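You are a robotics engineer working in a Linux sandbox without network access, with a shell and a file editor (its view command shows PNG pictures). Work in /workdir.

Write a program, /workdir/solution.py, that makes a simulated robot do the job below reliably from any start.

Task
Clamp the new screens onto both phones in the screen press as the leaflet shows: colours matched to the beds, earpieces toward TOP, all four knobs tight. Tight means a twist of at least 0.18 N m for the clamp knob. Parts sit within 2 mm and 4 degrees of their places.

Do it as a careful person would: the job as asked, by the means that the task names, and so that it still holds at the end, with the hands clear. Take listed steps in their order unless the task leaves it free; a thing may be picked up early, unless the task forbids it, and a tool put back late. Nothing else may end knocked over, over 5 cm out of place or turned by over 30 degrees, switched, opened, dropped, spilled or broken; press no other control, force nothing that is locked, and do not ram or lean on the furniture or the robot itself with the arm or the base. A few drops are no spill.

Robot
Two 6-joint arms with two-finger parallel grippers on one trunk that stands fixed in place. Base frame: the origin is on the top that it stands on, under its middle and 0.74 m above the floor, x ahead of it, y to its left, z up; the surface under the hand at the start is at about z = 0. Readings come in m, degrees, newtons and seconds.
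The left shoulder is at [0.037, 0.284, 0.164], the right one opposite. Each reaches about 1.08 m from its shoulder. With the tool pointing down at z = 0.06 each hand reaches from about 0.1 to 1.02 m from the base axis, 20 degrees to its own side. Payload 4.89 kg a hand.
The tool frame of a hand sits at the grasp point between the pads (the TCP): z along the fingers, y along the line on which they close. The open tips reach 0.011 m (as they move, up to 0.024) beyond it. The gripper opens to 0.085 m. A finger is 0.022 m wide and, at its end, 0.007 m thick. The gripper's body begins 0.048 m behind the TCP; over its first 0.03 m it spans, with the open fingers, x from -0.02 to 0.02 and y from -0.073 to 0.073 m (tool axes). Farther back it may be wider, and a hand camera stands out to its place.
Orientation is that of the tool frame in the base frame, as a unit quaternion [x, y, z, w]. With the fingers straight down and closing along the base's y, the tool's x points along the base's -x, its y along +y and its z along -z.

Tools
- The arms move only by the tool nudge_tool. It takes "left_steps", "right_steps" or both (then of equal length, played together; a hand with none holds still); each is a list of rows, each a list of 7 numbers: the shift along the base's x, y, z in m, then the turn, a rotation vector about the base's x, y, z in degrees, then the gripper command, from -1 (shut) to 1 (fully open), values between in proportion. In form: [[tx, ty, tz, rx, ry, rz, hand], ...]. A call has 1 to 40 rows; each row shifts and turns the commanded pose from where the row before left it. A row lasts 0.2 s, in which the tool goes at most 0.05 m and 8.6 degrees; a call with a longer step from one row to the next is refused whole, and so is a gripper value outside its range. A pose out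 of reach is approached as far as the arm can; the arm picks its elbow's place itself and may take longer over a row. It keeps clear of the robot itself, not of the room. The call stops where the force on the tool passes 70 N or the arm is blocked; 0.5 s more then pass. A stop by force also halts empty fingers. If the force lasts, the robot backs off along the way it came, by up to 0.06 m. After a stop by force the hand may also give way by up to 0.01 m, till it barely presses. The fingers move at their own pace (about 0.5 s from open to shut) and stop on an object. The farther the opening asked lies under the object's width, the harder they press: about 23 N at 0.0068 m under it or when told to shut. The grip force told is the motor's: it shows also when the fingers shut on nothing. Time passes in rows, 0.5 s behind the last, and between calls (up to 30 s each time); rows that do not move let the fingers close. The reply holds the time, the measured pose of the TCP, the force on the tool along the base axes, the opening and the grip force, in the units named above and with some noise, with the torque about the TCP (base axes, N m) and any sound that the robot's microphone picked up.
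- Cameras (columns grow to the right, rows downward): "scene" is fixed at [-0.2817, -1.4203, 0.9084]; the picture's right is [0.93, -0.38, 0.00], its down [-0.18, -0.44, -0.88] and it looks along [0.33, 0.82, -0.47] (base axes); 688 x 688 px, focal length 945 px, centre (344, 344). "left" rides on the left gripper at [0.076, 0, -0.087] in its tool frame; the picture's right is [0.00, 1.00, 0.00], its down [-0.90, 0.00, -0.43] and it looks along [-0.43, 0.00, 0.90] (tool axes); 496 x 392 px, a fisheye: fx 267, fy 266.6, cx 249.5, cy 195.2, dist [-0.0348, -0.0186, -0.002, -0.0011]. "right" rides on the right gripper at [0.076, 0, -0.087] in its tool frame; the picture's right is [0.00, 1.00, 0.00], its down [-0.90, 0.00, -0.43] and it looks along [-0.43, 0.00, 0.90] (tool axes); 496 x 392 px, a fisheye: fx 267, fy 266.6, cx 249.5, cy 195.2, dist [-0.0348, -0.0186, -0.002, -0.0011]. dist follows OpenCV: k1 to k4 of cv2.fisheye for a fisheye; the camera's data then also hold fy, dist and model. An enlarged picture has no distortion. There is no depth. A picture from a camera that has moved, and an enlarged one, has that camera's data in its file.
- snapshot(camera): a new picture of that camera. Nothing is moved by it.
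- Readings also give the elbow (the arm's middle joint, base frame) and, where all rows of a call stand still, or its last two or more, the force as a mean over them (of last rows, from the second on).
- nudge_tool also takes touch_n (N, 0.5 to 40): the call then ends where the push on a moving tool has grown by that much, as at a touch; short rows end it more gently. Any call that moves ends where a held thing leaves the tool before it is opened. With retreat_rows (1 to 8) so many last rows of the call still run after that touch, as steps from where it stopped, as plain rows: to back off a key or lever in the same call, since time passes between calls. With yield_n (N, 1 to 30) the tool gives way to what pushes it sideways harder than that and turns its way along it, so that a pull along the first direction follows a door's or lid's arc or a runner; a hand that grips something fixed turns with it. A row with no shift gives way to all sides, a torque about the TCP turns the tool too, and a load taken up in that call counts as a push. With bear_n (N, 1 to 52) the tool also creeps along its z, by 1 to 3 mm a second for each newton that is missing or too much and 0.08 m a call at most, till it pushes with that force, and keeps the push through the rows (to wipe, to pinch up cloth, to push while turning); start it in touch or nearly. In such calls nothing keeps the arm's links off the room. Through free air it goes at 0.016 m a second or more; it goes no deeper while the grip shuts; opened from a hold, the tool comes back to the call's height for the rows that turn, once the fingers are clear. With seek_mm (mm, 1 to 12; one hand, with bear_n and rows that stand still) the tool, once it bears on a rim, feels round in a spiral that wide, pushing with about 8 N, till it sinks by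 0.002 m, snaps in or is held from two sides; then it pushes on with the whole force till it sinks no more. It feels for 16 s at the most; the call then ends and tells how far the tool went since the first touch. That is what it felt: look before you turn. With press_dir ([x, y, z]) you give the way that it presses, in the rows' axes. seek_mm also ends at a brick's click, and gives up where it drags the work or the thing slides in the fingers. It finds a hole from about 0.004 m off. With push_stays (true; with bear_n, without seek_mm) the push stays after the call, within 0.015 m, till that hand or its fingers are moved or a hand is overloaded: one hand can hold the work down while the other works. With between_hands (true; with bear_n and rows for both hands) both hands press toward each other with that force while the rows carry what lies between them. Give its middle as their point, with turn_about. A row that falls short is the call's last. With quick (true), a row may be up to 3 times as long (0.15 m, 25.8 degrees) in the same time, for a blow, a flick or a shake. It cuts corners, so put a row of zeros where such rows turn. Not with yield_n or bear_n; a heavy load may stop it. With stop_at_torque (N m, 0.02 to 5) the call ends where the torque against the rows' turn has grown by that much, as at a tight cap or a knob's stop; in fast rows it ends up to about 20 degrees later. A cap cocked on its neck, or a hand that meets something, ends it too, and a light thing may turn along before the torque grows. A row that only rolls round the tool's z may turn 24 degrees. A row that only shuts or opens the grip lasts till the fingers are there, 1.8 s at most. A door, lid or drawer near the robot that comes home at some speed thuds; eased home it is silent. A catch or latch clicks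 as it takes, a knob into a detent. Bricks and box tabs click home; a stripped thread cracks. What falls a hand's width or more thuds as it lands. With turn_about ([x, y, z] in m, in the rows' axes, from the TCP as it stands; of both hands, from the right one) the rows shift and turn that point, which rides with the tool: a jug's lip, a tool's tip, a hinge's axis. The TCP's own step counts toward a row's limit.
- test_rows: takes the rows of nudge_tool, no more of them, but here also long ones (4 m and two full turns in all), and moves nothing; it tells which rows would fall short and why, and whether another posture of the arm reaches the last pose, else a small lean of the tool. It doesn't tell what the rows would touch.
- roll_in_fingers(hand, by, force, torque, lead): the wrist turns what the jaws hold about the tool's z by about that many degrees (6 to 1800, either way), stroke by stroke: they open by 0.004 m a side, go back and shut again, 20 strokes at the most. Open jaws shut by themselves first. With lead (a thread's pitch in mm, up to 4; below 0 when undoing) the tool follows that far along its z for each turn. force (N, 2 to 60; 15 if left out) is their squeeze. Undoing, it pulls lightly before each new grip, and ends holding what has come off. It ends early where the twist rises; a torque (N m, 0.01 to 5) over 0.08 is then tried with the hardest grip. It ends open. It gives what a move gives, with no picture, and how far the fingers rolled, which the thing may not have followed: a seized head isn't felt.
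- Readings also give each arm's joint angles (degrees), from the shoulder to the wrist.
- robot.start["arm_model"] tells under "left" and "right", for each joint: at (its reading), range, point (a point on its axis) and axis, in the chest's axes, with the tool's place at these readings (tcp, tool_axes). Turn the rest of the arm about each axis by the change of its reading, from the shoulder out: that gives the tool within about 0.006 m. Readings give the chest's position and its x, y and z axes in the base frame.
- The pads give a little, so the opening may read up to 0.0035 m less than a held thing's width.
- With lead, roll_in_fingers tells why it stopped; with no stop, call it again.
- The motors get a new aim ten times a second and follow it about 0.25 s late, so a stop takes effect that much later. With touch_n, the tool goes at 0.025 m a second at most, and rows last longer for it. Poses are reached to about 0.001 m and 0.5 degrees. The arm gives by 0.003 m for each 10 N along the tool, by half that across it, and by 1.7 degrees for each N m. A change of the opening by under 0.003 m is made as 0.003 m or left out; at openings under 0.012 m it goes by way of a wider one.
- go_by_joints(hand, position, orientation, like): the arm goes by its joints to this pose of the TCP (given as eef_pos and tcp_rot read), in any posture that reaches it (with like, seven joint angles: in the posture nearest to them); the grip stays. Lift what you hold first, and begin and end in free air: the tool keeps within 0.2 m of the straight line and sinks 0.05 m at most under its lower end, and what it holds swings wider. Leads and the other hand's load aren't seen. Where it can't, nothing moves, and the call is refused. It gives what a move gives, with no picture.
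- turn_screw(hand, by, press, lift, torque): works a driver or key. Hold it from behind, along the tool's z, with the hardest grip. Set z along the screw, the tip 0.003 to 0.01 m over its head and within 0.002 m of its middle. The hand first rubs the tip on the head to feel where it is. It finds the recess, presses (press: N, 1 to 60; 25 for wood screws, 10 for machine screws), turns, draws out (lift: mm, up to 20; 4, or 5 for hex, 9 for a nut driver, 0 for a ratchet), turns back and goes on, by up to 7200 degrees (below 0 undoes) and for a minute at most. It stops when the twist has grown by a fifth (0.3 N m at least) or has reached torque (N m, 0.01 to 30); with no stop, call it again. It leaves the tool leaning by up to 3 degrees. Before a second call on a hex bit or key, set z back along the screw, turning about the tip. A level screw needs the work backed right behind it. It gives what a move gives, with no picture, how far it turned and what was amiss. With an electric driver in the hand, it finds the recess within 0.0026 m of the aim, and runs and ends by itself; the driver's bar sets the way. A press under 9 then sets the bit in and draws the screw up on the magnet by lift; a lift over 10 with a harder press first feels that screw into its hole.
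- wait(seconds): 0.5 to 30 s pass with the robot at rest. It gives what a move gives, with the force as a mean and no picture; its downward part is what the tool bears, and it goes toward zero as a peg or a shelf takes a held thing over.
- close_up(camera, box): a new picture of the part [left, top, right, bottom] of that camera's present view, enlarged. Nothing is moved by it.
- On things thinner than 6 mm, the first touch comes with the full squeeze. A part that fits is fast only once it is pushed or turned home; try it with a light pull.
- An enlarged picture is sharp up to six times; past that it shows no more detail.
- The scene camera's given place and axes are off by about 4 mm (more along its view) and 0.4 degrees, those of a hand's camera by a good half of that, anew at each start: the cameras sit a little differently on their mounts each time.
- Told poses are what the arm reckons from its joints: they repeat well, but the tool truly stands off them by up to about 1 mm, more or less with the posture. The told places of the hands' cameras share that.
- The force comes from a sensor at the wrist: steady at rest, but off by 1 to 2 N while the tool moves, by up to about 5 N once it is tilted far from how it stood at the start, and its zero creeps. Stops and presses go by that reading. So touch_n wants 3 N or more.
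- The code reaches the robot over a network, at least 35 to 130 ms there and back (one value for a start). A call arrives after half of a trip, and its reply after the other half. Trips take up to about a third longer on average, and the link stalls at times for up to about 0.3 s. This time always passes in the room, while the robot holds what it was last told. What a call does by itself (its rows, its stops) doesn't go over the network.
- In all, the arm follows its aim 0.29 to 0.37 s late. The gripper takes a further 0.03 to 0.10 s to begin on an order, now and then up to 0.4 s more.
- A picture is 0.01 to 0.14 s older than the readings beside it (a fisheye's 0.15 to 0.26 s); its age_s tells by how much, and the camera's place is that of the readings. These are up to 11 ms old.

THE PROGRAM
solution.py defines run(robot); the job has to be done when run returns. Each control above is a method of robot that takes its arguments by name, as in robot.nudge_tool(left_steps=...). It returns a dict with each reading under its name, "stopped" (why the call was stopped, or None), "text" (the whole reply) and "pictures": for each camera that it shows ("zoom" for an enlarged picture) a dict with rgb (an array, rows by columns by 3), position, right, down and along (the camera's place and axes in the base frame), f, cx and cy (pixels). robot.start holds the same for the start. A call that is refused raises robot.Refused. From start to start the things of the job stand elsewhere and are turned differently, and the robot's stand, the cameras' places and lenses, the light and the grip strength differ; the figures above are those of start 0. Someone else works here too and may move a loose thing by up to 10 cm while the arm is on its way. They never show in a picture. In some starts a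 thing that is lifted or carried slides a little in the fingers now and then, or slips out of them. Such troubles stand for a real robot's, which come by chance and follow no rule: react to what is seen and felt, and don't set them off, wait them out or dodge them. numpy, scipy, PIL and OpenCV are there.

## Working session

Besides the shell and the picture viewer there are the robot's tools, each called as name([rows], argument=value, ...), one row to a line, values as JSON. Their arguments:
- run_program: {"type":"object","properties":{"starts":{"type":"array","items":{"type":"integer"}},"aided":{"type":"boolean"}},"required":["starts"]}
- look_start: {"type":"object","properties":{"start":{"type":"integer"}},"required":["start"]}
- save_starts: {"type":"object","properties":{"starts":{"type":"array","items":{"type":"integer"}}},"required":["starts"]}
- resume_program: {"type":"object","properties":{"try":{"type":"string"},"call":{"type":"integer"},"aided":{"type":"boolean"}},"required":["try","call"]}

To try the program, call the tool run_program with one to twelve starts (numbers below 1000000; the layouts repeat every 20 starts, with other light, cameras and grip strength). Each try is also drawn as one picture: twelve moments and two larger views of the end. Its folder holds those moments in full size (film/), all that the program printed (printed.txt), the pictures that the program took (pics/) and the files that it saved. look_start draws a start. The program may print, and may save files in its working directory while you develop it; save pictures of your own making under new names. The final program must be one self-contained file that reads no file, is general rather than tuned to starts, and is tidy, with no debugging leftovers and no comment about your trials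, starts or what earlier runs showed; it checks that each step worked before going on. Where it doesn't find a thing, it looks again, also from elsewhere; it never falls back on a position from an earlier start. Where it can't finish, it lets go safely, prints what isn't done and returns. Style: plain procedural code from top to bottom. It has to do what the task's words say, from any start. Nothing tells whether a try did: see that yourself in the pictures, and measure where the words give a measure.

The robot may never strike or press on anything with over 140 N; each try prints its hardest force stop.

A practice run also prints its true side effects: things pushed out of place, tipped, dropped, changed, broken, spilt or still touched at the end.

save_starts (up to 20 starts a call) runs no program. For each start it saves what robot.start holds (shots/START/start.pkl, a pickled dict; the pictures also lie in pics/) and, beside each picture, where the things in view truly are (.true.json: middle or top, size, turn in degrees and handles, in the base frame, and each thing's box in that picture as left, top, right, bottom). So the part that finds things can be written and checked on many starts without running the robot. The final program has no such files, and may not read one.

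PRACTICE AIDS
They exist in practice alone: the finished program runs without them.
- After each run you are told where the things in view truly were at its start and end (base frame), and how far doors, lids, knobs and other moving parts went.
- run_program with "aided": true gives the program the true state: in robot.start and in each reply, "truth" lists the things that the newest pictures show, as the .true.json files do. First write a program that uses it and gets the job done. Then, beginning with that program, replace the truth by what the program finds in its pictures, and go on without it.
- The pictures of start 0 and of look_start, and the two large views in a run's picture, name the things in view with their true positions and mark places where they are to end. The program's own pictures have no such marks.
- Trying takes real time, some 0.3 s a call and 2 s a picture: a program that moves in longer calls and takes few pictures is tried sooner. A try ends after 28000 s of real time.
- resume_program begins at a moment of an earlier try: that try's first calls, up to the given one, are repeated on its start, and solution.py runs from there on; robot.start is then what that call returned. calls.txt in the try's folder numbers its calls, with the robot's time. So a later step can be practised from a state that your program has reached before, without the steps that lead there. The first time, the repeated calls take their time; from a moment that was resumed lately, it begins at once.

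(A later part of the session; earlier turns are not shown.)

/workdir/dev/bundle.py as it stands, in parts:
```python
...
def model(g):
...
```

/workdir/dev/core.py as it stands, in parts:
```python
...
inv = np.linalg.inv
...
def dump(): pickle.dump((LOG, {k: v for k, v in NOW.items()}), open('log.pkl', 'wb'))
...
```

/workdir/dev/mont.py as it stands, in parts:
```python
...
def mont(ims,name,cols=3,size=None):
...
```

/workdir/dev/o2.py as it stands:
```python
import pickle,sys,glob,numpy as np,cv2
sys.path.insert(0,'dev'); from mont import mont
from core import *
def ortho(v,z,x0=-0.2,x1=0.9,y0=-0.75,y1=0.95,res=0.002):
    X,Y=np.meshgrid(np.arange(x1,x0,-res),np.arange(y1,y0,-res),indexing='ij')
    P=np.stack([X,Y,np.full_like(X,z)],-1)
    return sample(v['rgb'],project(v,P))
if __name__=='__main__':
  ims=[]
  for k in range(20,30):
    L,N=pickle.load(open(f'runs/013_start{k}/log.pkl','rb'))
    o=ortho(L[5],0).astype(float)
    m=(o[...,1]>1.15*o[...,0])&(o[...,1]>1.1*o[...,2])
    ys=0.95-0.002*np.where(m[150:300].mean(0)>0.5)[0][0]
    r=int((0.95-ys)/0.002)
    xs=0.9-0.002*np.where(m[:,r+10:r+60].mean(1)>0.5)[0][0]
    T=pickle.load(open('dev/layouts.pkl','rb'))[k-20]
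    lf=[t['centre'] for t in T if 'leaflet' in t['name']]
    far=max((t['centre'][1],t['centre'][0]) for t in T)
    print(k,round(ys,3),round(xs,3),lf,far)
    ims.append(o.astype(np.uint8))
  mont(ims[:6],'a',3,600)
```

View /workdir/pics/a.png

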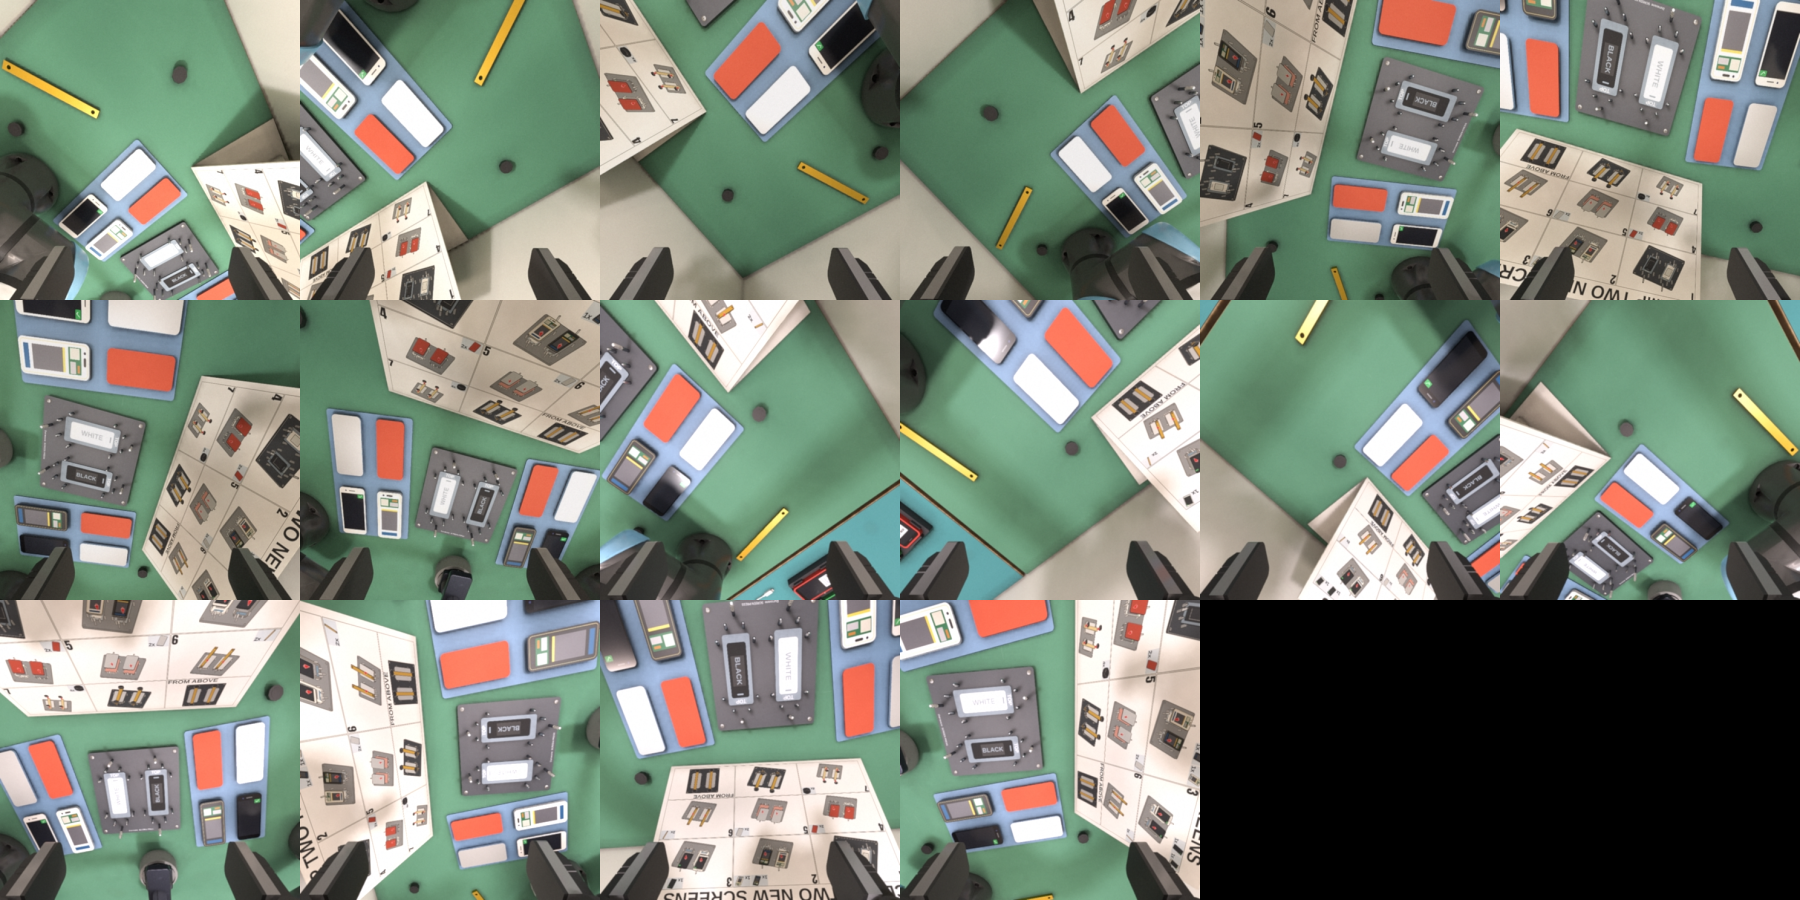

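View /workdir/runs/014_start39/film.png

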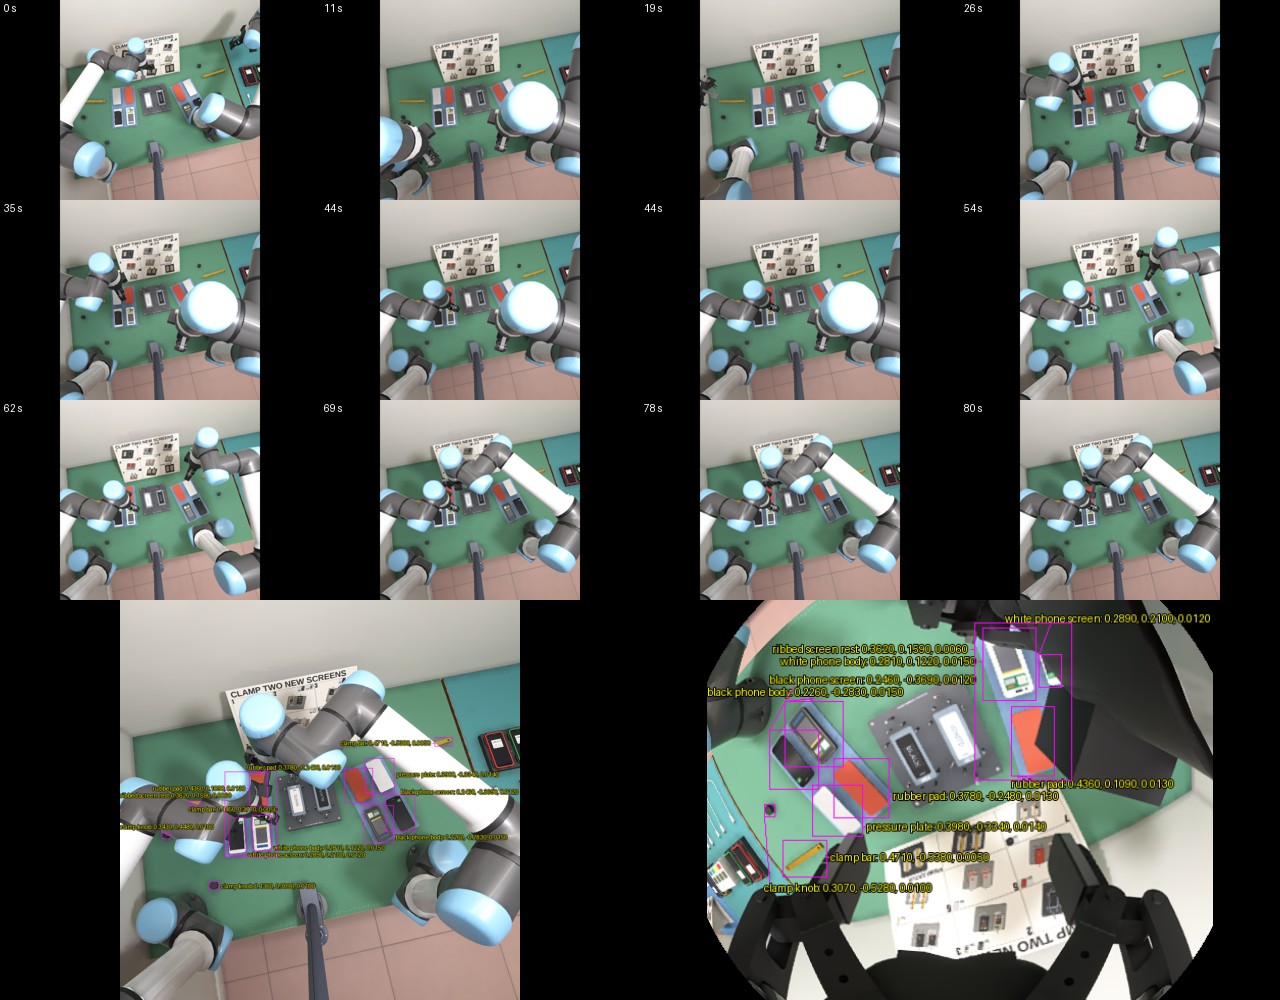

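```bash
cd /workdir; cat > dev/m2.py <<'E'
from o2 import *
for k in range(30,40):
    L,N=pickle.load(open(f'runs/014_start{k}/log.pkl','rb'))
    m=0
    for v in L:
        o=ortho(v,0).astype(float)
        m=m+((o[...,1]>1.15*o[...,0])&(o[...,1]>1.1*o[...,2]))
    m=m>0
    ys=0.95-0.002*np.where(m.sum(0)>25)[0][0]; xs=0.9-0.002*np.where(m.sum(1)>25)[0][0]
    print(k,round(ys,3),round(xs,3))
print([v['tool'][:3,3].round(3).tolist() for v in L[:8]])
E
PYTHONPATH=dev python3 dev/m2.py; head -12 runs/014_start39/calls.txt
```

```text
1 4.4 s nudge_tool
2 10.6 s nudge_tool
3 12.1 s nudge_tool
4 13.4 s nudge_tool
5 13.4 s close_up
6 14.6 s nudge_tool
7 14.7 s close_up
8 19.3 s nudge_tool
9 19.4 s close_up
10 23.3 s nudge_tool
11 23.4 s close_up
12 26.4 s nudge_toolTraceback (most recent call last):
  File "/workdir/dev/m2.py", line 1, in <module>
    from o2 import *
  File "/workdir/dev/o2.py", line 1, in <module>
    import pickle,sys,glob,numpy as np,cv2
ModuleNotFoundError: No module named 'cv2'
```

```bash
cd /workdir; python3 dev/m2.py; python3 -c "
import pickle
L,N=pickle.load(open('runs/014_start39/log.pkl','rb'))
import sys; sys.path.insert(0,'dev'); from mont import mont
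import cv2
mont([cv2.imread(f)[...,::-1] for f in sorted(__import__('glob').glob('runs/014_start39/film/*'))[:3]],'a',3,560)
s=pickle.load(open('shots/19/start.pkl','rb')); print(s['left_joint angles'],s['left_elbow'],s['pictures']['scene']['position'])
print([v for v in L[:3]][0]['tool'])
"; ls runs/014_start39/film
```

```text
30 0.74 0.74
31 0.742 0.776
32 0.642 0.596
33 0.736 0.748
34 0.74 0.744
35 0.744 0.746
36 0.744 0.748
37 0.738 0.746
38 0.69 0.732
39 0.544 0.836
[[0.15, 0.109, 0.587], [0.164, 0.113, 0.579], [0.36, 0.34, 0.42], [0.36, 0.34, 0.42], [0.339, 0.1, 0.42], [0.34, 0.1, 0.42], [0.34, 0.1, 0.42], [0.34, 0.1, 0.42]]
[40.6, 7.1, 0.0, 83.4, 90.5, 90.0, 40.5] [0.0961, 0.3799, 0.586] [-0.0236 -0.2779  1.1965]
[[-0.53728752  0.84320382 -0.01815033  0.1497    ]
 [ 0.84305991  0.53755735  0.0167952   0.109     ]
 [ 0.02391862 -0.00627796 -0.9996942   0.5867    ]
 [ 0.          0.          0.          1.        ]]
00_0s.png
01_11s.png
02_19s.png
03_26s.png
04_35s.png
05_44s.png
06_44s.png
07_54s.png
08_62s.png
09_69s.png
10_78s.png
11_80s.png
```

View /workdir/pics/a.png

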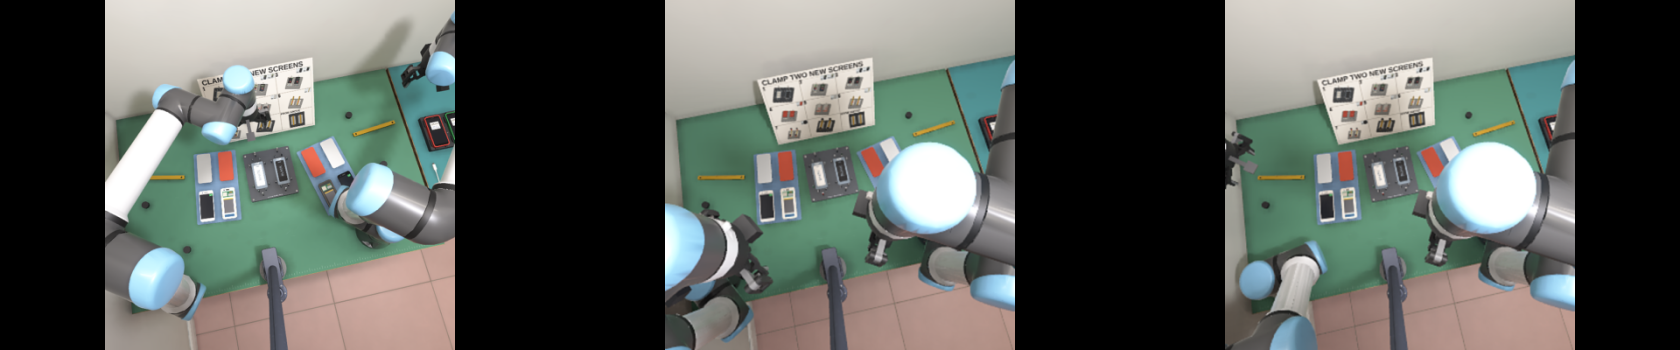

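```bash
mkdir -p /workdir/dev/src; cd /workdir/dev/src; cat > 10_head.py <<'E'
"""Clamp the new screens onto both phones in the screen press.

The hand cameras find the press, the parts and what is in the way. The parts are then stacked in
the leaflet's order: bodies, screens, pads, plates, bars, knobs. Each is measured where it lies,
in the fingers and in its place. Last, the knobs are run down and tightened in turn.

Poses are 4 x 4 matrices in the base frame. A thing's frame lies in the middle of its top face,
with x toward the earpiece. The frame of the press lies on the table, with x toward TOP.
"""
from itertools import product

import cv2
import numpy as np
from numpy.linalg import inv, norm
from scipy.ndimage import gaussian_filter1d, maximum_filter
from scipy.optimize import least_squares
from scipy.spatial.transform import Rotation

# The robot.
HANDS = ("left", "right")
SIDE = {"left": 1, "right": -1}
OTHER = {"left": "right", "right": "left"}
SHOULDER_Z, UPPER_ARM, FOREARM = 0.164, 0.425, 0.392
WRIST_ASIDE, WRIST_OUT, WRIST_BACK = 0.134, 0.1, 0.242
FULL_OPEN = 0.085
DOWN = np.diag([-1.0, 1.0, -1.0, 1.0])

# The parts in the leaflet's order (length, width, thickness), and the press.
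SIZE = {"body": (0.124, 0.057, 0.008), "screen": (0.124, 0.057, 0.003),
        "pad": (0.124, 0.057, 0.004), "plate": (0.124, 0.057, 0.006),
        "bar": (0.190, 0.016, 0.010), "knob": (0.028, 0.028, 0.020)}
SLABS = ("body", "screen", "pad", "plate")
REST_Z = 0.011
PRESS_SIZE = (0.202, 0.194, 0.012)
BED_Y, BED_Z = 0.046, 0.016
PIN_TOP = 0.0355
STUD_X, STUD_TOP = 0.084, 0.062
LEAFLET_WIDTH, LEAFLET_LENGTH, LEAFLET_SLOPE = 0.42, 0.30, 62

# The latest readings and what has been found out so far.
NOW = {}


# ---------------------------------------------------------------- geometry

def wrap(angle):
    return (angle + 180) % 360 - 180


def frame(x=0.0, y=0.0, z=0.0, yaw=0.0, pitch=0.0, roll=0.0):
    pose = np.eye(4)
    pose[:3, :3] = Rotation.from_euler("ZYX", [yaw, pitch, roll], degrees=True).as_matrix()
    pose[:3, 3] = x, y, z
    return pose


def small(change):
    """A pose from a shift in mm and a rotation vector in degrees."""
    pose = np.eye(4)
    pose[:3, :3] = Rotation.from_rotvec(change[3:6], degrees=True).as_matrix()
    pose[:3, 3] = np.asarray(change[:3]) / 1000
    return pose


def apply(pose, points):
    return np.asarray(points) @ pose[:3, :3].T + pose[:3, 3]


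def angles(pose):
    return Rotation.from_matrix(pose[:3, :3]).as_euler("ZYX", degrees=True)


def raised(pose, height):
    pose = pose.copy()
    pose[2, 3] += height
    return pose


def apart(a, b):
    """The level distance between two poses."""
    return norm(a[:2, 3] - b[:2, 3])


def gap(a, b):
    """The distance and the angle between two poses."""
    change = inv(a) @ b
    return norm(change[:3, 3]), np.degrees(Rotation.from_matrix(change[:3, :3]).magnitude())


def corners(pose, length, width):
    return apply(pose, [(a * length / 2, b * width / 2, 0) for a, b in product((-1, 0, 1), repeat=2)])

E
cat > 30_vision.py <<'E'

# ---------------------------------------------------------------- outlines in pictures

def rectangle(length, width, corner, x=0.0, y=0.0, z=0.0, spacing=0.003):
    """An outline: rows of a point and its outward normal."""
    rows = []
    for s in (-1, 1):
        for t in np.linspace(-1, 1, int((length - 2 * corner) / spacing) + 2):
            rows.append((x + t * (length / 2 - corner), y + s * width / 2, z, 0, s, 0))
        for t in np.linspace(-1, 1, int((width - 2 * corner) / spacing * 1.5) + 2):
            rows.append((x + s * length / 2, y + t * (width / 2 - corner), z, s, 0, 0))
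    return np.array(rows, float)


def circle(radius, x=0.0, count=22):
    turns = np.arange(count) * 2 * np.pi / count
    return np.array([(x + radius * np.cos(a), radius * np.sin(a), 0, np.cos(a), np.sin(a), 0) for a in turns])


def outline(kind):
    """The edges on a thing's top face."""
    if kind == "beds":
        return np.vstack([rectangle(*size, 0.006, y=side * BED_Y, spacing=0.005)
                          for side in (-1, 1) for size in ((0.112, 0.048), (0.088, 0.034))])
    if kind == "knob":
        return circle(0.0137, count=44)
    if kind == "bar":
        return np.vstack([rectangle(0.1892, 0.0152, 0.001, spacing=0.004),
                          circle(0.004, -STUD_X), circle(0.004, STUD_X)])
    edges = [rectangle(0.124, 0.057, 0.009)]
    if kind == "body":
        edges += [rectangle(0.009, 0.038, 0.002, -0.0495), rectangle(0.058, 0.038, 0.002, -0.010)]
    if kind == "screen":
        edges += [rectangle(0.009, 0.013, 0.0015, 0.0425, -0.0185, spacing=0.001)]
    return np.vstack(edges)


def project(view, points):
    """The pixels of points in the base frame, for a plain lens or a fisheye."""
    local = apply(inv(view["pose"]), points)
    x, y, z = local[..., 0], local[..., 1], local[..., 2]
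    if "dist" in view:
        aside = np.hypot(x, y) + 1e-12
        angle = np.minimum(np.arctan2(aside, z), 1.4)
        scale = angle * np.polyval([*view["dist"][::-1], 1], angle ** 2) / aside
    else:
        scale = 1 / np.maximum(z, 1e-3)
    return np.stack([view["cx"] + view["f"] * scale * x, view["cy"] + view["f"] * scale * y], -1)


def sample(image, pixels):
    """The colours at these pixels; NaN outside the picture."""
    return cv2.remap(image, pixels.astype(np.float32), None, cv2.INTER_LINEAR, borderValue=(np.nan,) * 3)


def flatten(view, plane, half, step):
    """The picture as it lies on a square of a plane, and the point of each of its cells."""
    ticks = np.arange(-round(half / step), round(half / step) + 1) * step
    x, y = np.meshgrid(ticks, ticks)
    points = apply(plane, np.stack([x, y, 0 * x], -1))
    blur = 0.4 * step * view["f"] / norm(view["pose"][:3, 3] - plane[:3, 3])
    return sample(cv2.GaussianBlur(view["rgb"], (0, 0), max(blur, 0.5)), project(view, points)), points


def patch(view, pose, x, y, length, width):
    """The colours on a rectangle in a thing's frame, one to a row."""
    xs, ys = np.meshgrid(x + np.linspace(-0.5, 0.5, 9) * length, y + np.linspace(-0.5, 0.5, 9) * width)
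    return sample(view["rgb"], project(view, apply(pose, np.stack([xs, ys, 0 * xs], -1)))).reshape(-1, 3)


def peaks(scores, least, spacing):
    """The rows and columns of the local maxima over least, best first."""
    found = np.argwhere((scores >= least) & (scores == maximum_filter(scores, spacing)))
    return sorted(map(tuple, found), key=lambda at: -scores[at])


def search(view, plane, edges, half, step, yaws, least):
    """The places on a plane where an outline follows edges in the picture: (score, pose), best first."""
    reach = int(np.ceil(norm(edges[:, :2], axis=1).max() / step))
    image, points = flatten(view, plane, half + reach * step, step)
    dy, dx = np.gradient(image, axis=(0, 1))
    xx, yy, xy = (dx * dx).sum(2), (dy * dy).sum(2), (dx * dy).sum(2)
    field = np.nan_to_num(np.dstack([xx - yy, 2 * xy]) / (xx + yy + 25)[..., None])
    field = cv2.GaussianBlur(field, (0, 0), 0.8)
    scores = []
    for yaw in yaws:
        cells = np.rint(apply(frame(yaw=yaw), edges[:, :3]) / step).astype(int) + reach
        twice = 2 * (np.arctan2(edges[:, 4], edges[:, 3]) + np.radians(yaw))
        template = np.zeros((2 * reach + 1, 2 * reach + 1, 2), np.float32)
        np.add.at(template, (cells[:, 1], cells[:, 0]), np.c_[np.cos(twice), np.sin(twice)] / len(edges))
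        scores.append(cv2.matchTemplate(field, template, cv2.TM_CCORR))
    best, turn = np.max(scores, 0), np.argmax(scores, 0)
    found = []
    for row, column in peaks(best, least, int(0.02 / step)):
        pose = plane @ frame(yaw=yaws[turn[row, column]])
        pose[:3, 3] = points[row + reach, column + reach]
        found.append((best[row, column], pose))
    return found


def find_edges(view, pose, edges, reach):
    """For each point of an outline: whether an edge lies within reach, its pixel, its normal in mm a pixel."""
    points, normals = apply(pose, edges[:, :3]), edges[:, 3:] @ pose[:3, :3].T
    pixels = project(view, points)
    across = (project(view, points + 1e-4 * normals) - pixels) / 1e-4
    along = project(view, points + 1e-4 * np.cross(pose[:3, 2], normals)) - pixels
    normal = np.c_[along[:, 1], -along[:, 0]] / norm(along, axis=1)[:, None]
    scale = np.abs((across * normal).sum(1)) + 1e-6
    step = 0.125 / np.median(scale)
    count = int(reach / step) + 8
    offsets = np.arange(-count - 24, count + 25) * step
    profile = sample(view["rgb"], pixels[:, None] + across[:, None] * offsets[:, None])
    slope = np.nan_to_num(norm(gaussian_filter1d(profile, 7, axis=1, order=1), axis=2))[:, 24:-24]
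    offsets = offsets[24:-24]
    crest = (slope[:, 1:-1] > slope[:, :-2]) & (slope[:, 1:-1] >= slope[:, 2:]) & (slope[:, :-2] * slope[:, 2:] > 0)
    merit = slope[:, 1:-1] * crest * (1 - 0.7 * (offsets[1:-1] / offsets[-1]) ** 2)
    good = merit.max(1) / (step * scale) > 3
    return good, pixels + across * offsets[1:-1][merit.argmax(1), None], 1000 * normal / scale[:, None]


def adjust(model, edges, slack, reaches):
    """Fits an outline to pictures. model turns a vector, of which slack gives the likely size, into
    the outline's pose and the views. Gives the vector and the share of the outline that was seen."""
    values = np.zeros(len(slack))
    for reach in reaches:
        pose, views = model(values)
        found = [find_edges(view, pose, edges, reach) for view in views]

        def misfit(values):
            pose, views = model(values)
            return np.concatenate([((project(view, apply(pose, edges[:, :3])) - pixels) * normal).sum(1)[good]
                                   for view, (good, pixels, normal) in zip(views, found)])

        def cost(values):
            miss = misfit(values) / (250 * reach)
            return np.r_[np.sign(miss) * np.sqrt(np.log1p(miss ** 2)) * 0.4, values / slack]

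        values = least_squares(cost, values, x_scale=slack, max_nfev=15).x
    return values, np.sum(np.abs(misfit(values)) < 500 * reaches[-1]) / len(edges) / len(views)


def fit(view, pose, edges, slack, reaches):
    """A pose made to fit one picture, and the share of the outline that was seen."""
    change, share = adjust(lambda change: (pose @ small(change), [view]), edges, np.array(slack, float), reaches)
    return pose @ small(change), share

E
cd /workdir; cat > dev/off.py <<'E'
import pickle,sys,glob,time,numpy as np,cv2
sys.path.insert(0,'/workdir/dev'); from mont import mont
np.set_printoptions(precision=3,suppress=True,linewidth=200)
for f in sorted(glob.glob('/workdir/dev/src/*.py')): exec(compile(open(f).read(),f,'exec'))
LAY=pickle.load(open('/workdir/dev/layouts.pkl','rb'))
NAMES={'white phone body':('body','white'),'black phone body':('body','black'),'white phone screen':('screen','white'),'black phone screen':('screen','black'),'rubber pad':('pad',None),'pressure plate':('plate',None),'clamp bar':('bar',None),'clamp knob':('knob',None)}
def truth(k):
    return [dict(kind=NAMES[t['name']][0],colour=NAMES[t['name']][1],pose=frame(*t['centre'][:2],t['foot_top_z'][1],t['yaw']+90)) for t in LAY[k%20] if t['name'] in NAMES]
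def load(d):
    L,N=pickle.load(open(d+'/log.pkl','rb'))
    for v in L:
        if isinstance(v['rgb'],bytes): v['rgb']=cv2.imdecode(np.frombuffer(v['rgb'],np.uint8),1)
        v['rgb']=v['rgb'].astype(np.float32)
    return L,N
def show(p): return (p[:3,3]*1000).round(2).tolist()+angles(p).round(2).tolist()
def u8(i): return np.nan_to_num(i).clip(0,255).astype(np.uint8)
def draw(im,v,pose,edges,c=(255,0,255)):
    for p in project(v,apply(pose,edges[:,:3])):
        if abs(p).max()<2000: cv2.circle(im,(int(round(p[0])),int(round(p[1]))),1,c,-1)
    return im
E
cat > dev/t1.py <<'E'
from off import *
D=[]
for k in range(30,40):
    L,N=load(f'runs/014_start{k}'); T=truth(k); t0=time.time()
    for i,v in enumerate(L):
        c=(v['tool']@DOWN@frame(0.095))[:2,3]
        for shape,z,yaws in(('pad',0.016,range(0,180,4)),('bar',0.01,range(0,180,3)),('beds',0.016,range(0,180,4))):
            for s,p in search(v,frame(*c,z),outline(shape),0.33,0.0025,yaws,0.35)[:12]:
                t=min(T,key=lambda t:apart(t['pose'],p))
                ok=apart(t['pose'],p)<0.012 and (t['kind'] in SLABS if shape=='pad' else t['kind']==shape)
                D.append((k,i,shape,s,p,t if ok else None))
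    print(k,time.time()-t0)
pickle.dump(D,open('/tmp/D.pkl','wb'))
for shape in('pad','bar','beds'):
    print(shape,np.histogram([d[3] for d in D if d[2]==shape and d[5]],np.arange(.3,1.01,.1))[0],np.histogram([d[3] for d in D if d[2]==shape and not d[5]],np.arange(.3,1.01,.1))[0])
E
python3 dev/t1.py
```

```text
30 33.68594241142273
31 30.942103624343872
32 32.08939552307129
33 30.791465759277344
34 27.445411920547485
35 26.028436422348022
36 22.865285873413086
37 20.4113712310791
38 22.889620065689087
39 24.66016697883606
pad [  0   0  21  43  47 268 421] [  0  40 538 467  71   4   0]
bar [ 1  4 11 66 15  0  0] [  41 1263  519    0    0    0    0]
beds [0 0 0 0 0 0 0] [634 349 166   5  11 105   3]
```

```bash
cd /workdir; python3 - <<'E'
s=open('dev/src/30_vision.py').read()
a=s.index('def search('); b=s.index('def find_edges(')
s=s[:a]+'''def search(view, plane, edges, half, step, yaws, least):
    """The places on a plane where an outline follows edges in the picture: (score, pose), best first."""
    image, points = flatten(view, plane, half, step)
    dy, dx = np.gradient(image, axis=(0, 1))
    xx, yy, xy = (dx * dx).sum(2), (dy * dy).sum(2), (dx * dy).sum(2)
    field = np.nan_to_num(np.dstack([xx - yy, 2 * xy]) / (xx + yy + 25)[..., None])
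    spectrum = fft2(cv2.GaussianBlur(field, (0, 0), 0.8) @ np.array([1, 1j], np.complex64))
    scores = []
    for yaw in yaws:
        cells = np.rint(apply(frame(yaw=yaw), edges[:, :3]) / step).astype(int)
        heading = np.arctan2(edges[:, 4], edges[:, 3]) + np.radians(yaw)
        template = np.zeros_like(spectrum)
        np.add.at(template, (cells[:, 1], cells[:, 0]), np.exp(2j * heading) / len(edges))
        scores.append(ifft2(spectrum * fft2(template).conj()).real)
    best, turn = np.max(scores, 0), np.argmax(scores, 0)
    found = []
    for at in peaks(best, least, int(0.02 / step)):
        pose = plane @ frame(yaw=yaws[turn[at]])
        pose[:3, 3] = points[at]
        found.append((best[at], pose))
    return found


'''+s[b:]
s=s.replace('''    ticks = np.arange(-round(half / step), round(half / step) + 1) * step
''','''    count = next_fast_len(int(2 * half / step))
    ticks = (np.arange(count) - count // 2) * step
''')
open('dev/src/30_vision.py','w').write(s)
s=open('dev/src/10_head.py').read()
s=s.replace('from scipy.ndimage','from scipy.fft import fft2, ifft2, next_fast_len\nfrom scipy.ndimage')
open('dev/src/10_head.py','w').write(s)
E
cat > dev/t1.py <<'E'
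from off import *
D=[]
E={'pad':outline('pad'),'bar':rectangle(0.19,0.016,0.001),'beds':outline('beds')}
for k in range(30,40):
    L,N=load(f'runs/014_start{k}'); T=truth(k); t0=time.time()
    for i,v in enumerate(L):
        c=(v['tool']@DOWN@frame(0.095))[:2,3]
        for shape,z,yaws in(('pad',0.016,range(0,180,4)),('bar',0.01,range(0,180,3)),('beds',0.016,range(0,180,4))):
            for s,p in search(v,frame(*c,z),E[shape],0.36,0.003,yaws,0.55)[:12]:
                t=min(T,key=lambda t:apart(t['pose'],p))
                ok=apart(t['pose'],p)<0.012 and (t['kind'] in SLABS if shape=='pad' else t['kind']==shape)
                D.append((k,i,shape,s,p,t if ok else None))
    print(k,round(time.time()-t0,1),end=' ')
pickle.dump(D,open('/tmp/D.pkl','wb'))
print()
for shape in('pad','bar','beds'):
    print(shape,np.histogram([d[3] for d in D if d[2]==shape and d[5]],np.arange(.5,1.01,.05))[0],np.histogram([d[3] for d in D if d[2]==shape and not d[5]],np.arange(.5,1.01,.05))[0])
E
python3 dev/t1.py; cat > dev/t2.py <<'E'
from off import *
D=pickle.load(open('/tmp/D.pkl','rb'))
ims={}
for k in range(30,40):
    L,N=load(f'runs/014_start{k}')
    for d in D:
        if d[0]==k and d[2]=='pad' and d[3]>0.7:
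            v=L[d[1]]; p=d[4]
            if abs(angles(p)[0])>90: p=p@frame(yaw=180)
            p,q=fit(v,p,outline('pad'),[3,3,2,.01,.01,2],(0.002,))
            X,Y=np.meshgrid(np.arange(0.034,-0.034,-0.0015),np.arange(0.068,-0.068,-0.0015))
            im=u8(sample(v['rgb'],project(v,apply(p,np.stack([Y,X,0*X],-1)))))
            ims.setdefault((d[5]['kind'],d[5]['colour']) if d[5] else None,[]).append(im)
rows=[]
rng=np.random.default_rng(0)
for key,l in ims.items():
    print(key,len(l))
    n=80 if key in(('screen','black'),('screen','white')) else 40
    l=[l[i] for i in rng.permutation(len(l))[:n]]; l+=[l[0]*0]*(n-len(l)); rows+=l
mont(rows,'a',40)
E
python3 dev/t2.py
```

```text
30 6.5 31 6.3 32 5.7 33 5.7 34 5.4 35 5.3 36 5.4 37 5.7 38 5.1 39 4.2 
pad [  0  14  21  21  22  27  70 189 386  39] [  0 195 322 117  71  29   6   0   0   0]
bar [ 0  4  1  6  3 20 35 26  0  0] [  0 575 685 367  59   9   1   0   0   0]
beds [0 0 0 0 0 0 0 0 0 0] [ 0 85 21  5  8  2 60 48  0  0]
('pad', None) 212
('plate', None) 178
('screen', 'white') 65
('body', 'white') 89
('body', 'black') 95
None 106
('screen', 'black') 94
```

View /workdir/pics/a.png

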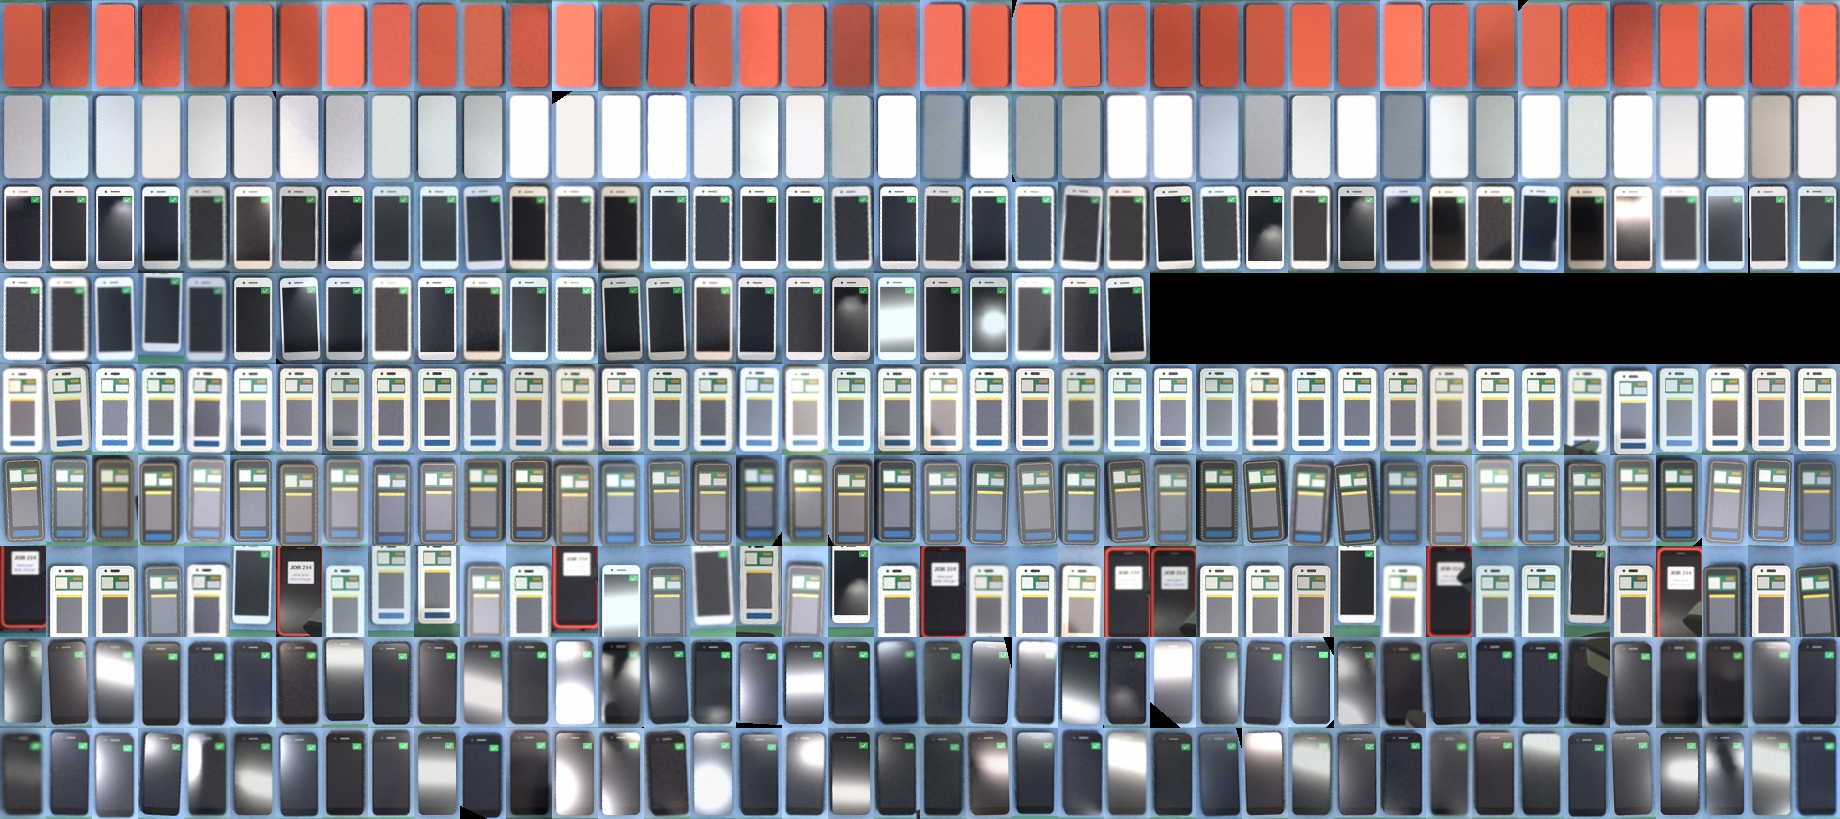

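```bash
cd /workdir; cat > dev/t3.py <<'E'
from off import *
D=pickle.load(open('/tmp/D.pkl','rb'))
F={}
def col(v,p,*b): return np.median(patch(v,p,*b),0)
def tint(c,w): return c@np.array(w)/c.sum()
for k in range(30,40):
    L,N=load(f'runs/014_start{k}'); T=truth(k)
    for d in D:
        if d[0]!=k: continue
        v=L[d[1]]; p=d[4]
        if d[2]=='pad' and d[3]>0.7:
            p,q=fit(v,p,outline('pad'),[3,3,2,.01,.01,2],(0.002,))
            if abs(angles(p)[0])>90: p=p@frame(yaw=180)
            for f in (0,180):
                P=p@frame(yaw=f)
                mid=col(v,P,-0.01,0,0.04,0.03)
                strip=col(v,P,-0.0495,0,0.004,0.03); yel=col(v,P,0.017,0,0.002,0.03)
                tick=col(v,P,0.0425,-0.0185,0.006,0.01); mir=col(v,P,0.0425,0.0185,0.006,0.01)
                ends=min(col(v,P,s*0.057,0,0.004,0.036).mean() for s in(-1,1))
                a=patch(v,P,0,0,0.11,0.045).mean(1)
                rim=np.mean([col(v,P,-0.01,s*0.022,0.05,0.001).mean() for s in(-1,1)])
                F.setdefault(((d[5]['kind'],d[5]['colour']) if d[5] else None,f),[]).append([tint(mid,(1,-1,0)),tint(mid,(-2,1,1)),tint(strip,(-1,0,1))-tint(mid,(-1,0,1)),tint(yel,(1,0,-1))-tint(mid,(1,0,-1)),tint(tick,(-1,2,-1))-tint(mir,(-1,2,-1)),ends,np.percentile(a,5),np.percentile(a,5)/np.percentile(a,95),rim/mid.mean()])
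        if d[2]=='bar' and d[3]>0.6:
            a=patch(v,p,0,0,0.15,0.006); t=(a@np.array([1,1,-2])/a.sum(1)); 
            F.setdefault(('bar',bool(d[5])),[]).append([np.percentile(t,20),np.median(t),np.median(a[:,1]/a[:,0])])
    for v in L:
        c=(v['tool']@DOWN@frame(0.095))[:2,3]
        for s,p in search(v,frame(*c,0.02),circle(0.0137),0.36,0.002,[0],0.4):
            t=min(T,key=lambda t:apart(t['pose'],p)); ok=apart(t['pose'],p)<0.012 and t['kind']=='knob'
            mid=col(v,p,0,0,0.016,0.016)
            ring=sample(v['rgb'],project(v,apply(p,circle(0.021)[:,:3]))[None])[0]
            cool=ring@np.array([-2,1,1])/ring.sum(1)-tint(mid,(-2,1,1))
            if not ok and not(np.percentile(cool,30)>0.06): continue
            F.setdefault(('knob',ok),[]).append([s,tint(mid,(-2,1,1)),mid.mean(),mid.mean()/np.median(ring.mean(1)),np.percentile(cool,30),np.percentile(cool,10)])
for key,l in F.items():
    if key[1]==180 and key[0] and key[0][0] in('pad','plate'): continue
    print(key,len(l)); 
    for q in (1,50,99): print('    ',np.nanpercentile(l,q,axis=0).round(2))
E
python3 dev/t3.py 2>&1 | grep -v Warn
```

```text
(('pad', None), 0) 212
     [ 0.22 -0.73 -0.01 -0.01 -0.01 94.68 90.07  0.73  0.99]
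     [  0.29  -0.64   0.     0.     0.   133.02 130.69   0.95   1.  ]
     [  0.33  -0.5    0.02   0.01   0.01 170.21 168.52   0.99   1.02]
(('plate', None), 0) 178
     [ -0.02  -0.06  -0.01  -0.01  -0.01 154.14 148.7    0.77   0.99]
     [ -0.     0.     0.     0.    -0.   221.37 221.13   0.95   1.  ]
     [  0.02   0.07   0.01   0.01   0.01 254.9  253.95   1.     1.01]
(('screen', 'white'), 0) 65
     [ -0.04  -0.06  -0.1   -0.06   0.01 125.68  21.38   0.09   0.83]
     [ -0.01   0.04  -0.03   0.     0.32 227.3   49.76   0.2    1.04]
     [  0.03   0.17   0.02   0.03   0.49 254.68  94.01   0.37   1.88]
(('screen', 'white'), 180) 65
     [ -0.04  -0.05  -0.09  -0.04  -0.02 125.68  21.38   0.09   0.73]
     [ -0.01   0.04  -0.04  -0.     0.   227.3   49.76   0.2    1.04]
     [  0.02   0.16   0.02   0.07   0.03 254.68  94.01   0.37   1.8 ]
(('body', 'white'), 0) 89
     [ -0.02  -0.05   0.04   0.04  -0.02 108.45  83.15   0.34   1.43]
     [ -0.     0.03   0.23   0.18   0.06 234.98 116.27   0.47   1.91]
     [  0.03   0.1    0.29   0.27   0.11 254.44 159.39   0.63   2.26]
(('body', 'white'), 180) 89
     [ -0.02  -0.06  -0.05  -0.05  -0.01 108.47  83.15   0.34   1.37]
     [ -0.     0.02  -0.01  -0.01  -0.   235.26 116.27   0.47   1.84]
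     [  0.03   0.09   0.03  -0.     0.   254.44 159.39   0.63   2.22]
(('body', 'black'), 0) 95
     [-0.02 -0.04  0.   -0.01 -0.1  62.55 59.09  0.3   0.52]
     [ 0.    0.02  0.14  0.06  0.03 96.21 95.52  0.46  0.72]
     [  0.02   0.09   0.26   0.2    0.14 149.25 148.28   0.68   0.93]
(('body', 'black'), 180) 95
     [-0.02 -0.04 -0.03 -0.01 -0.04 62.6  59.09  0.3   0.52]
     [ 0.    0.01 -0.01 -0.   -0.   96.25 95.52  0.46  0.72]
     [  0.02   0.08   0.02  -0.     0.02 149.23 148.28   0.68   0.95]
(None, 0) 106
     [-0.02 -0.06 -0.33 -0.02 -0.02 31.53 31.53  0.13  0.59]
     [  0.     0.02   0.     0.03  -0.   133.23  81.58   0.35   1.02]
     [  0.03   0.09   0.1    0.18   0.03 192.54 135.54   0.55   2.22]
(None, 180) 106
     [-0.04 -0.08 -0.06 -0.1  -0.05 31.53 31.53  0.13  0.27]
     [ -0.01   0.     0.13  -0.03   0.   133.    81.58   0.35   1.03]
     [  0.02   0.08   0.22   0.02   0.03 192.47 135.54   0.55   2.07]
('bar', False) 1121
     [-0.28 -0.28  0.72]
     [-0.19 -0.18  1.21]
     [0.36 0.4  1.56]
('bar', True) 91
     [0.   0.01 0.74]
     [0.57 0.59 0.82]
     [0.66 0.67 1.  ]
(('screen', 'black'), 0) 94
     [-0.03 -0.03 -0.03 -0.03  0.   22.26 21.38  0.13  0.83]
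     [-0.    0.03  0.    0.    0.32 46.88 47.22  0.32  1.02]
     [  0.02   0.13   0.03   0.04   0.42 210.13 147.79   0.64   2.18]
(('screen', 'black'), 180) 94
     [-0.03 -0.05 -0.06 -0.04 -0.03 22.4  21.38  0.13  0.84]
     [-0.    0.02 -0.02 -0.01 -0.   47.34 47.22  0.32  1.01]
     [  0.03   0.12   0.02   0.03   0.02 209.75 147.79   0.64   2.26]
('knob', True) 211
     [ 0.43 -0.07 32.56  0.33  0.07 -0.08]
     [ 0.7   0.   64.23  0.62  0.2   0.19]
     [  0.81   0.09 125.4    0.98   0.22   0.21]
('knob', np.False_) 274
     [ 0.4  -0.75 31.21  0.3   0.06 -0.13]
     [  0.44  -0.34 122.07   0.98   0.52   0.07]
     [  0.62   0.13 250.78   2.09   0.68   0.66]
```

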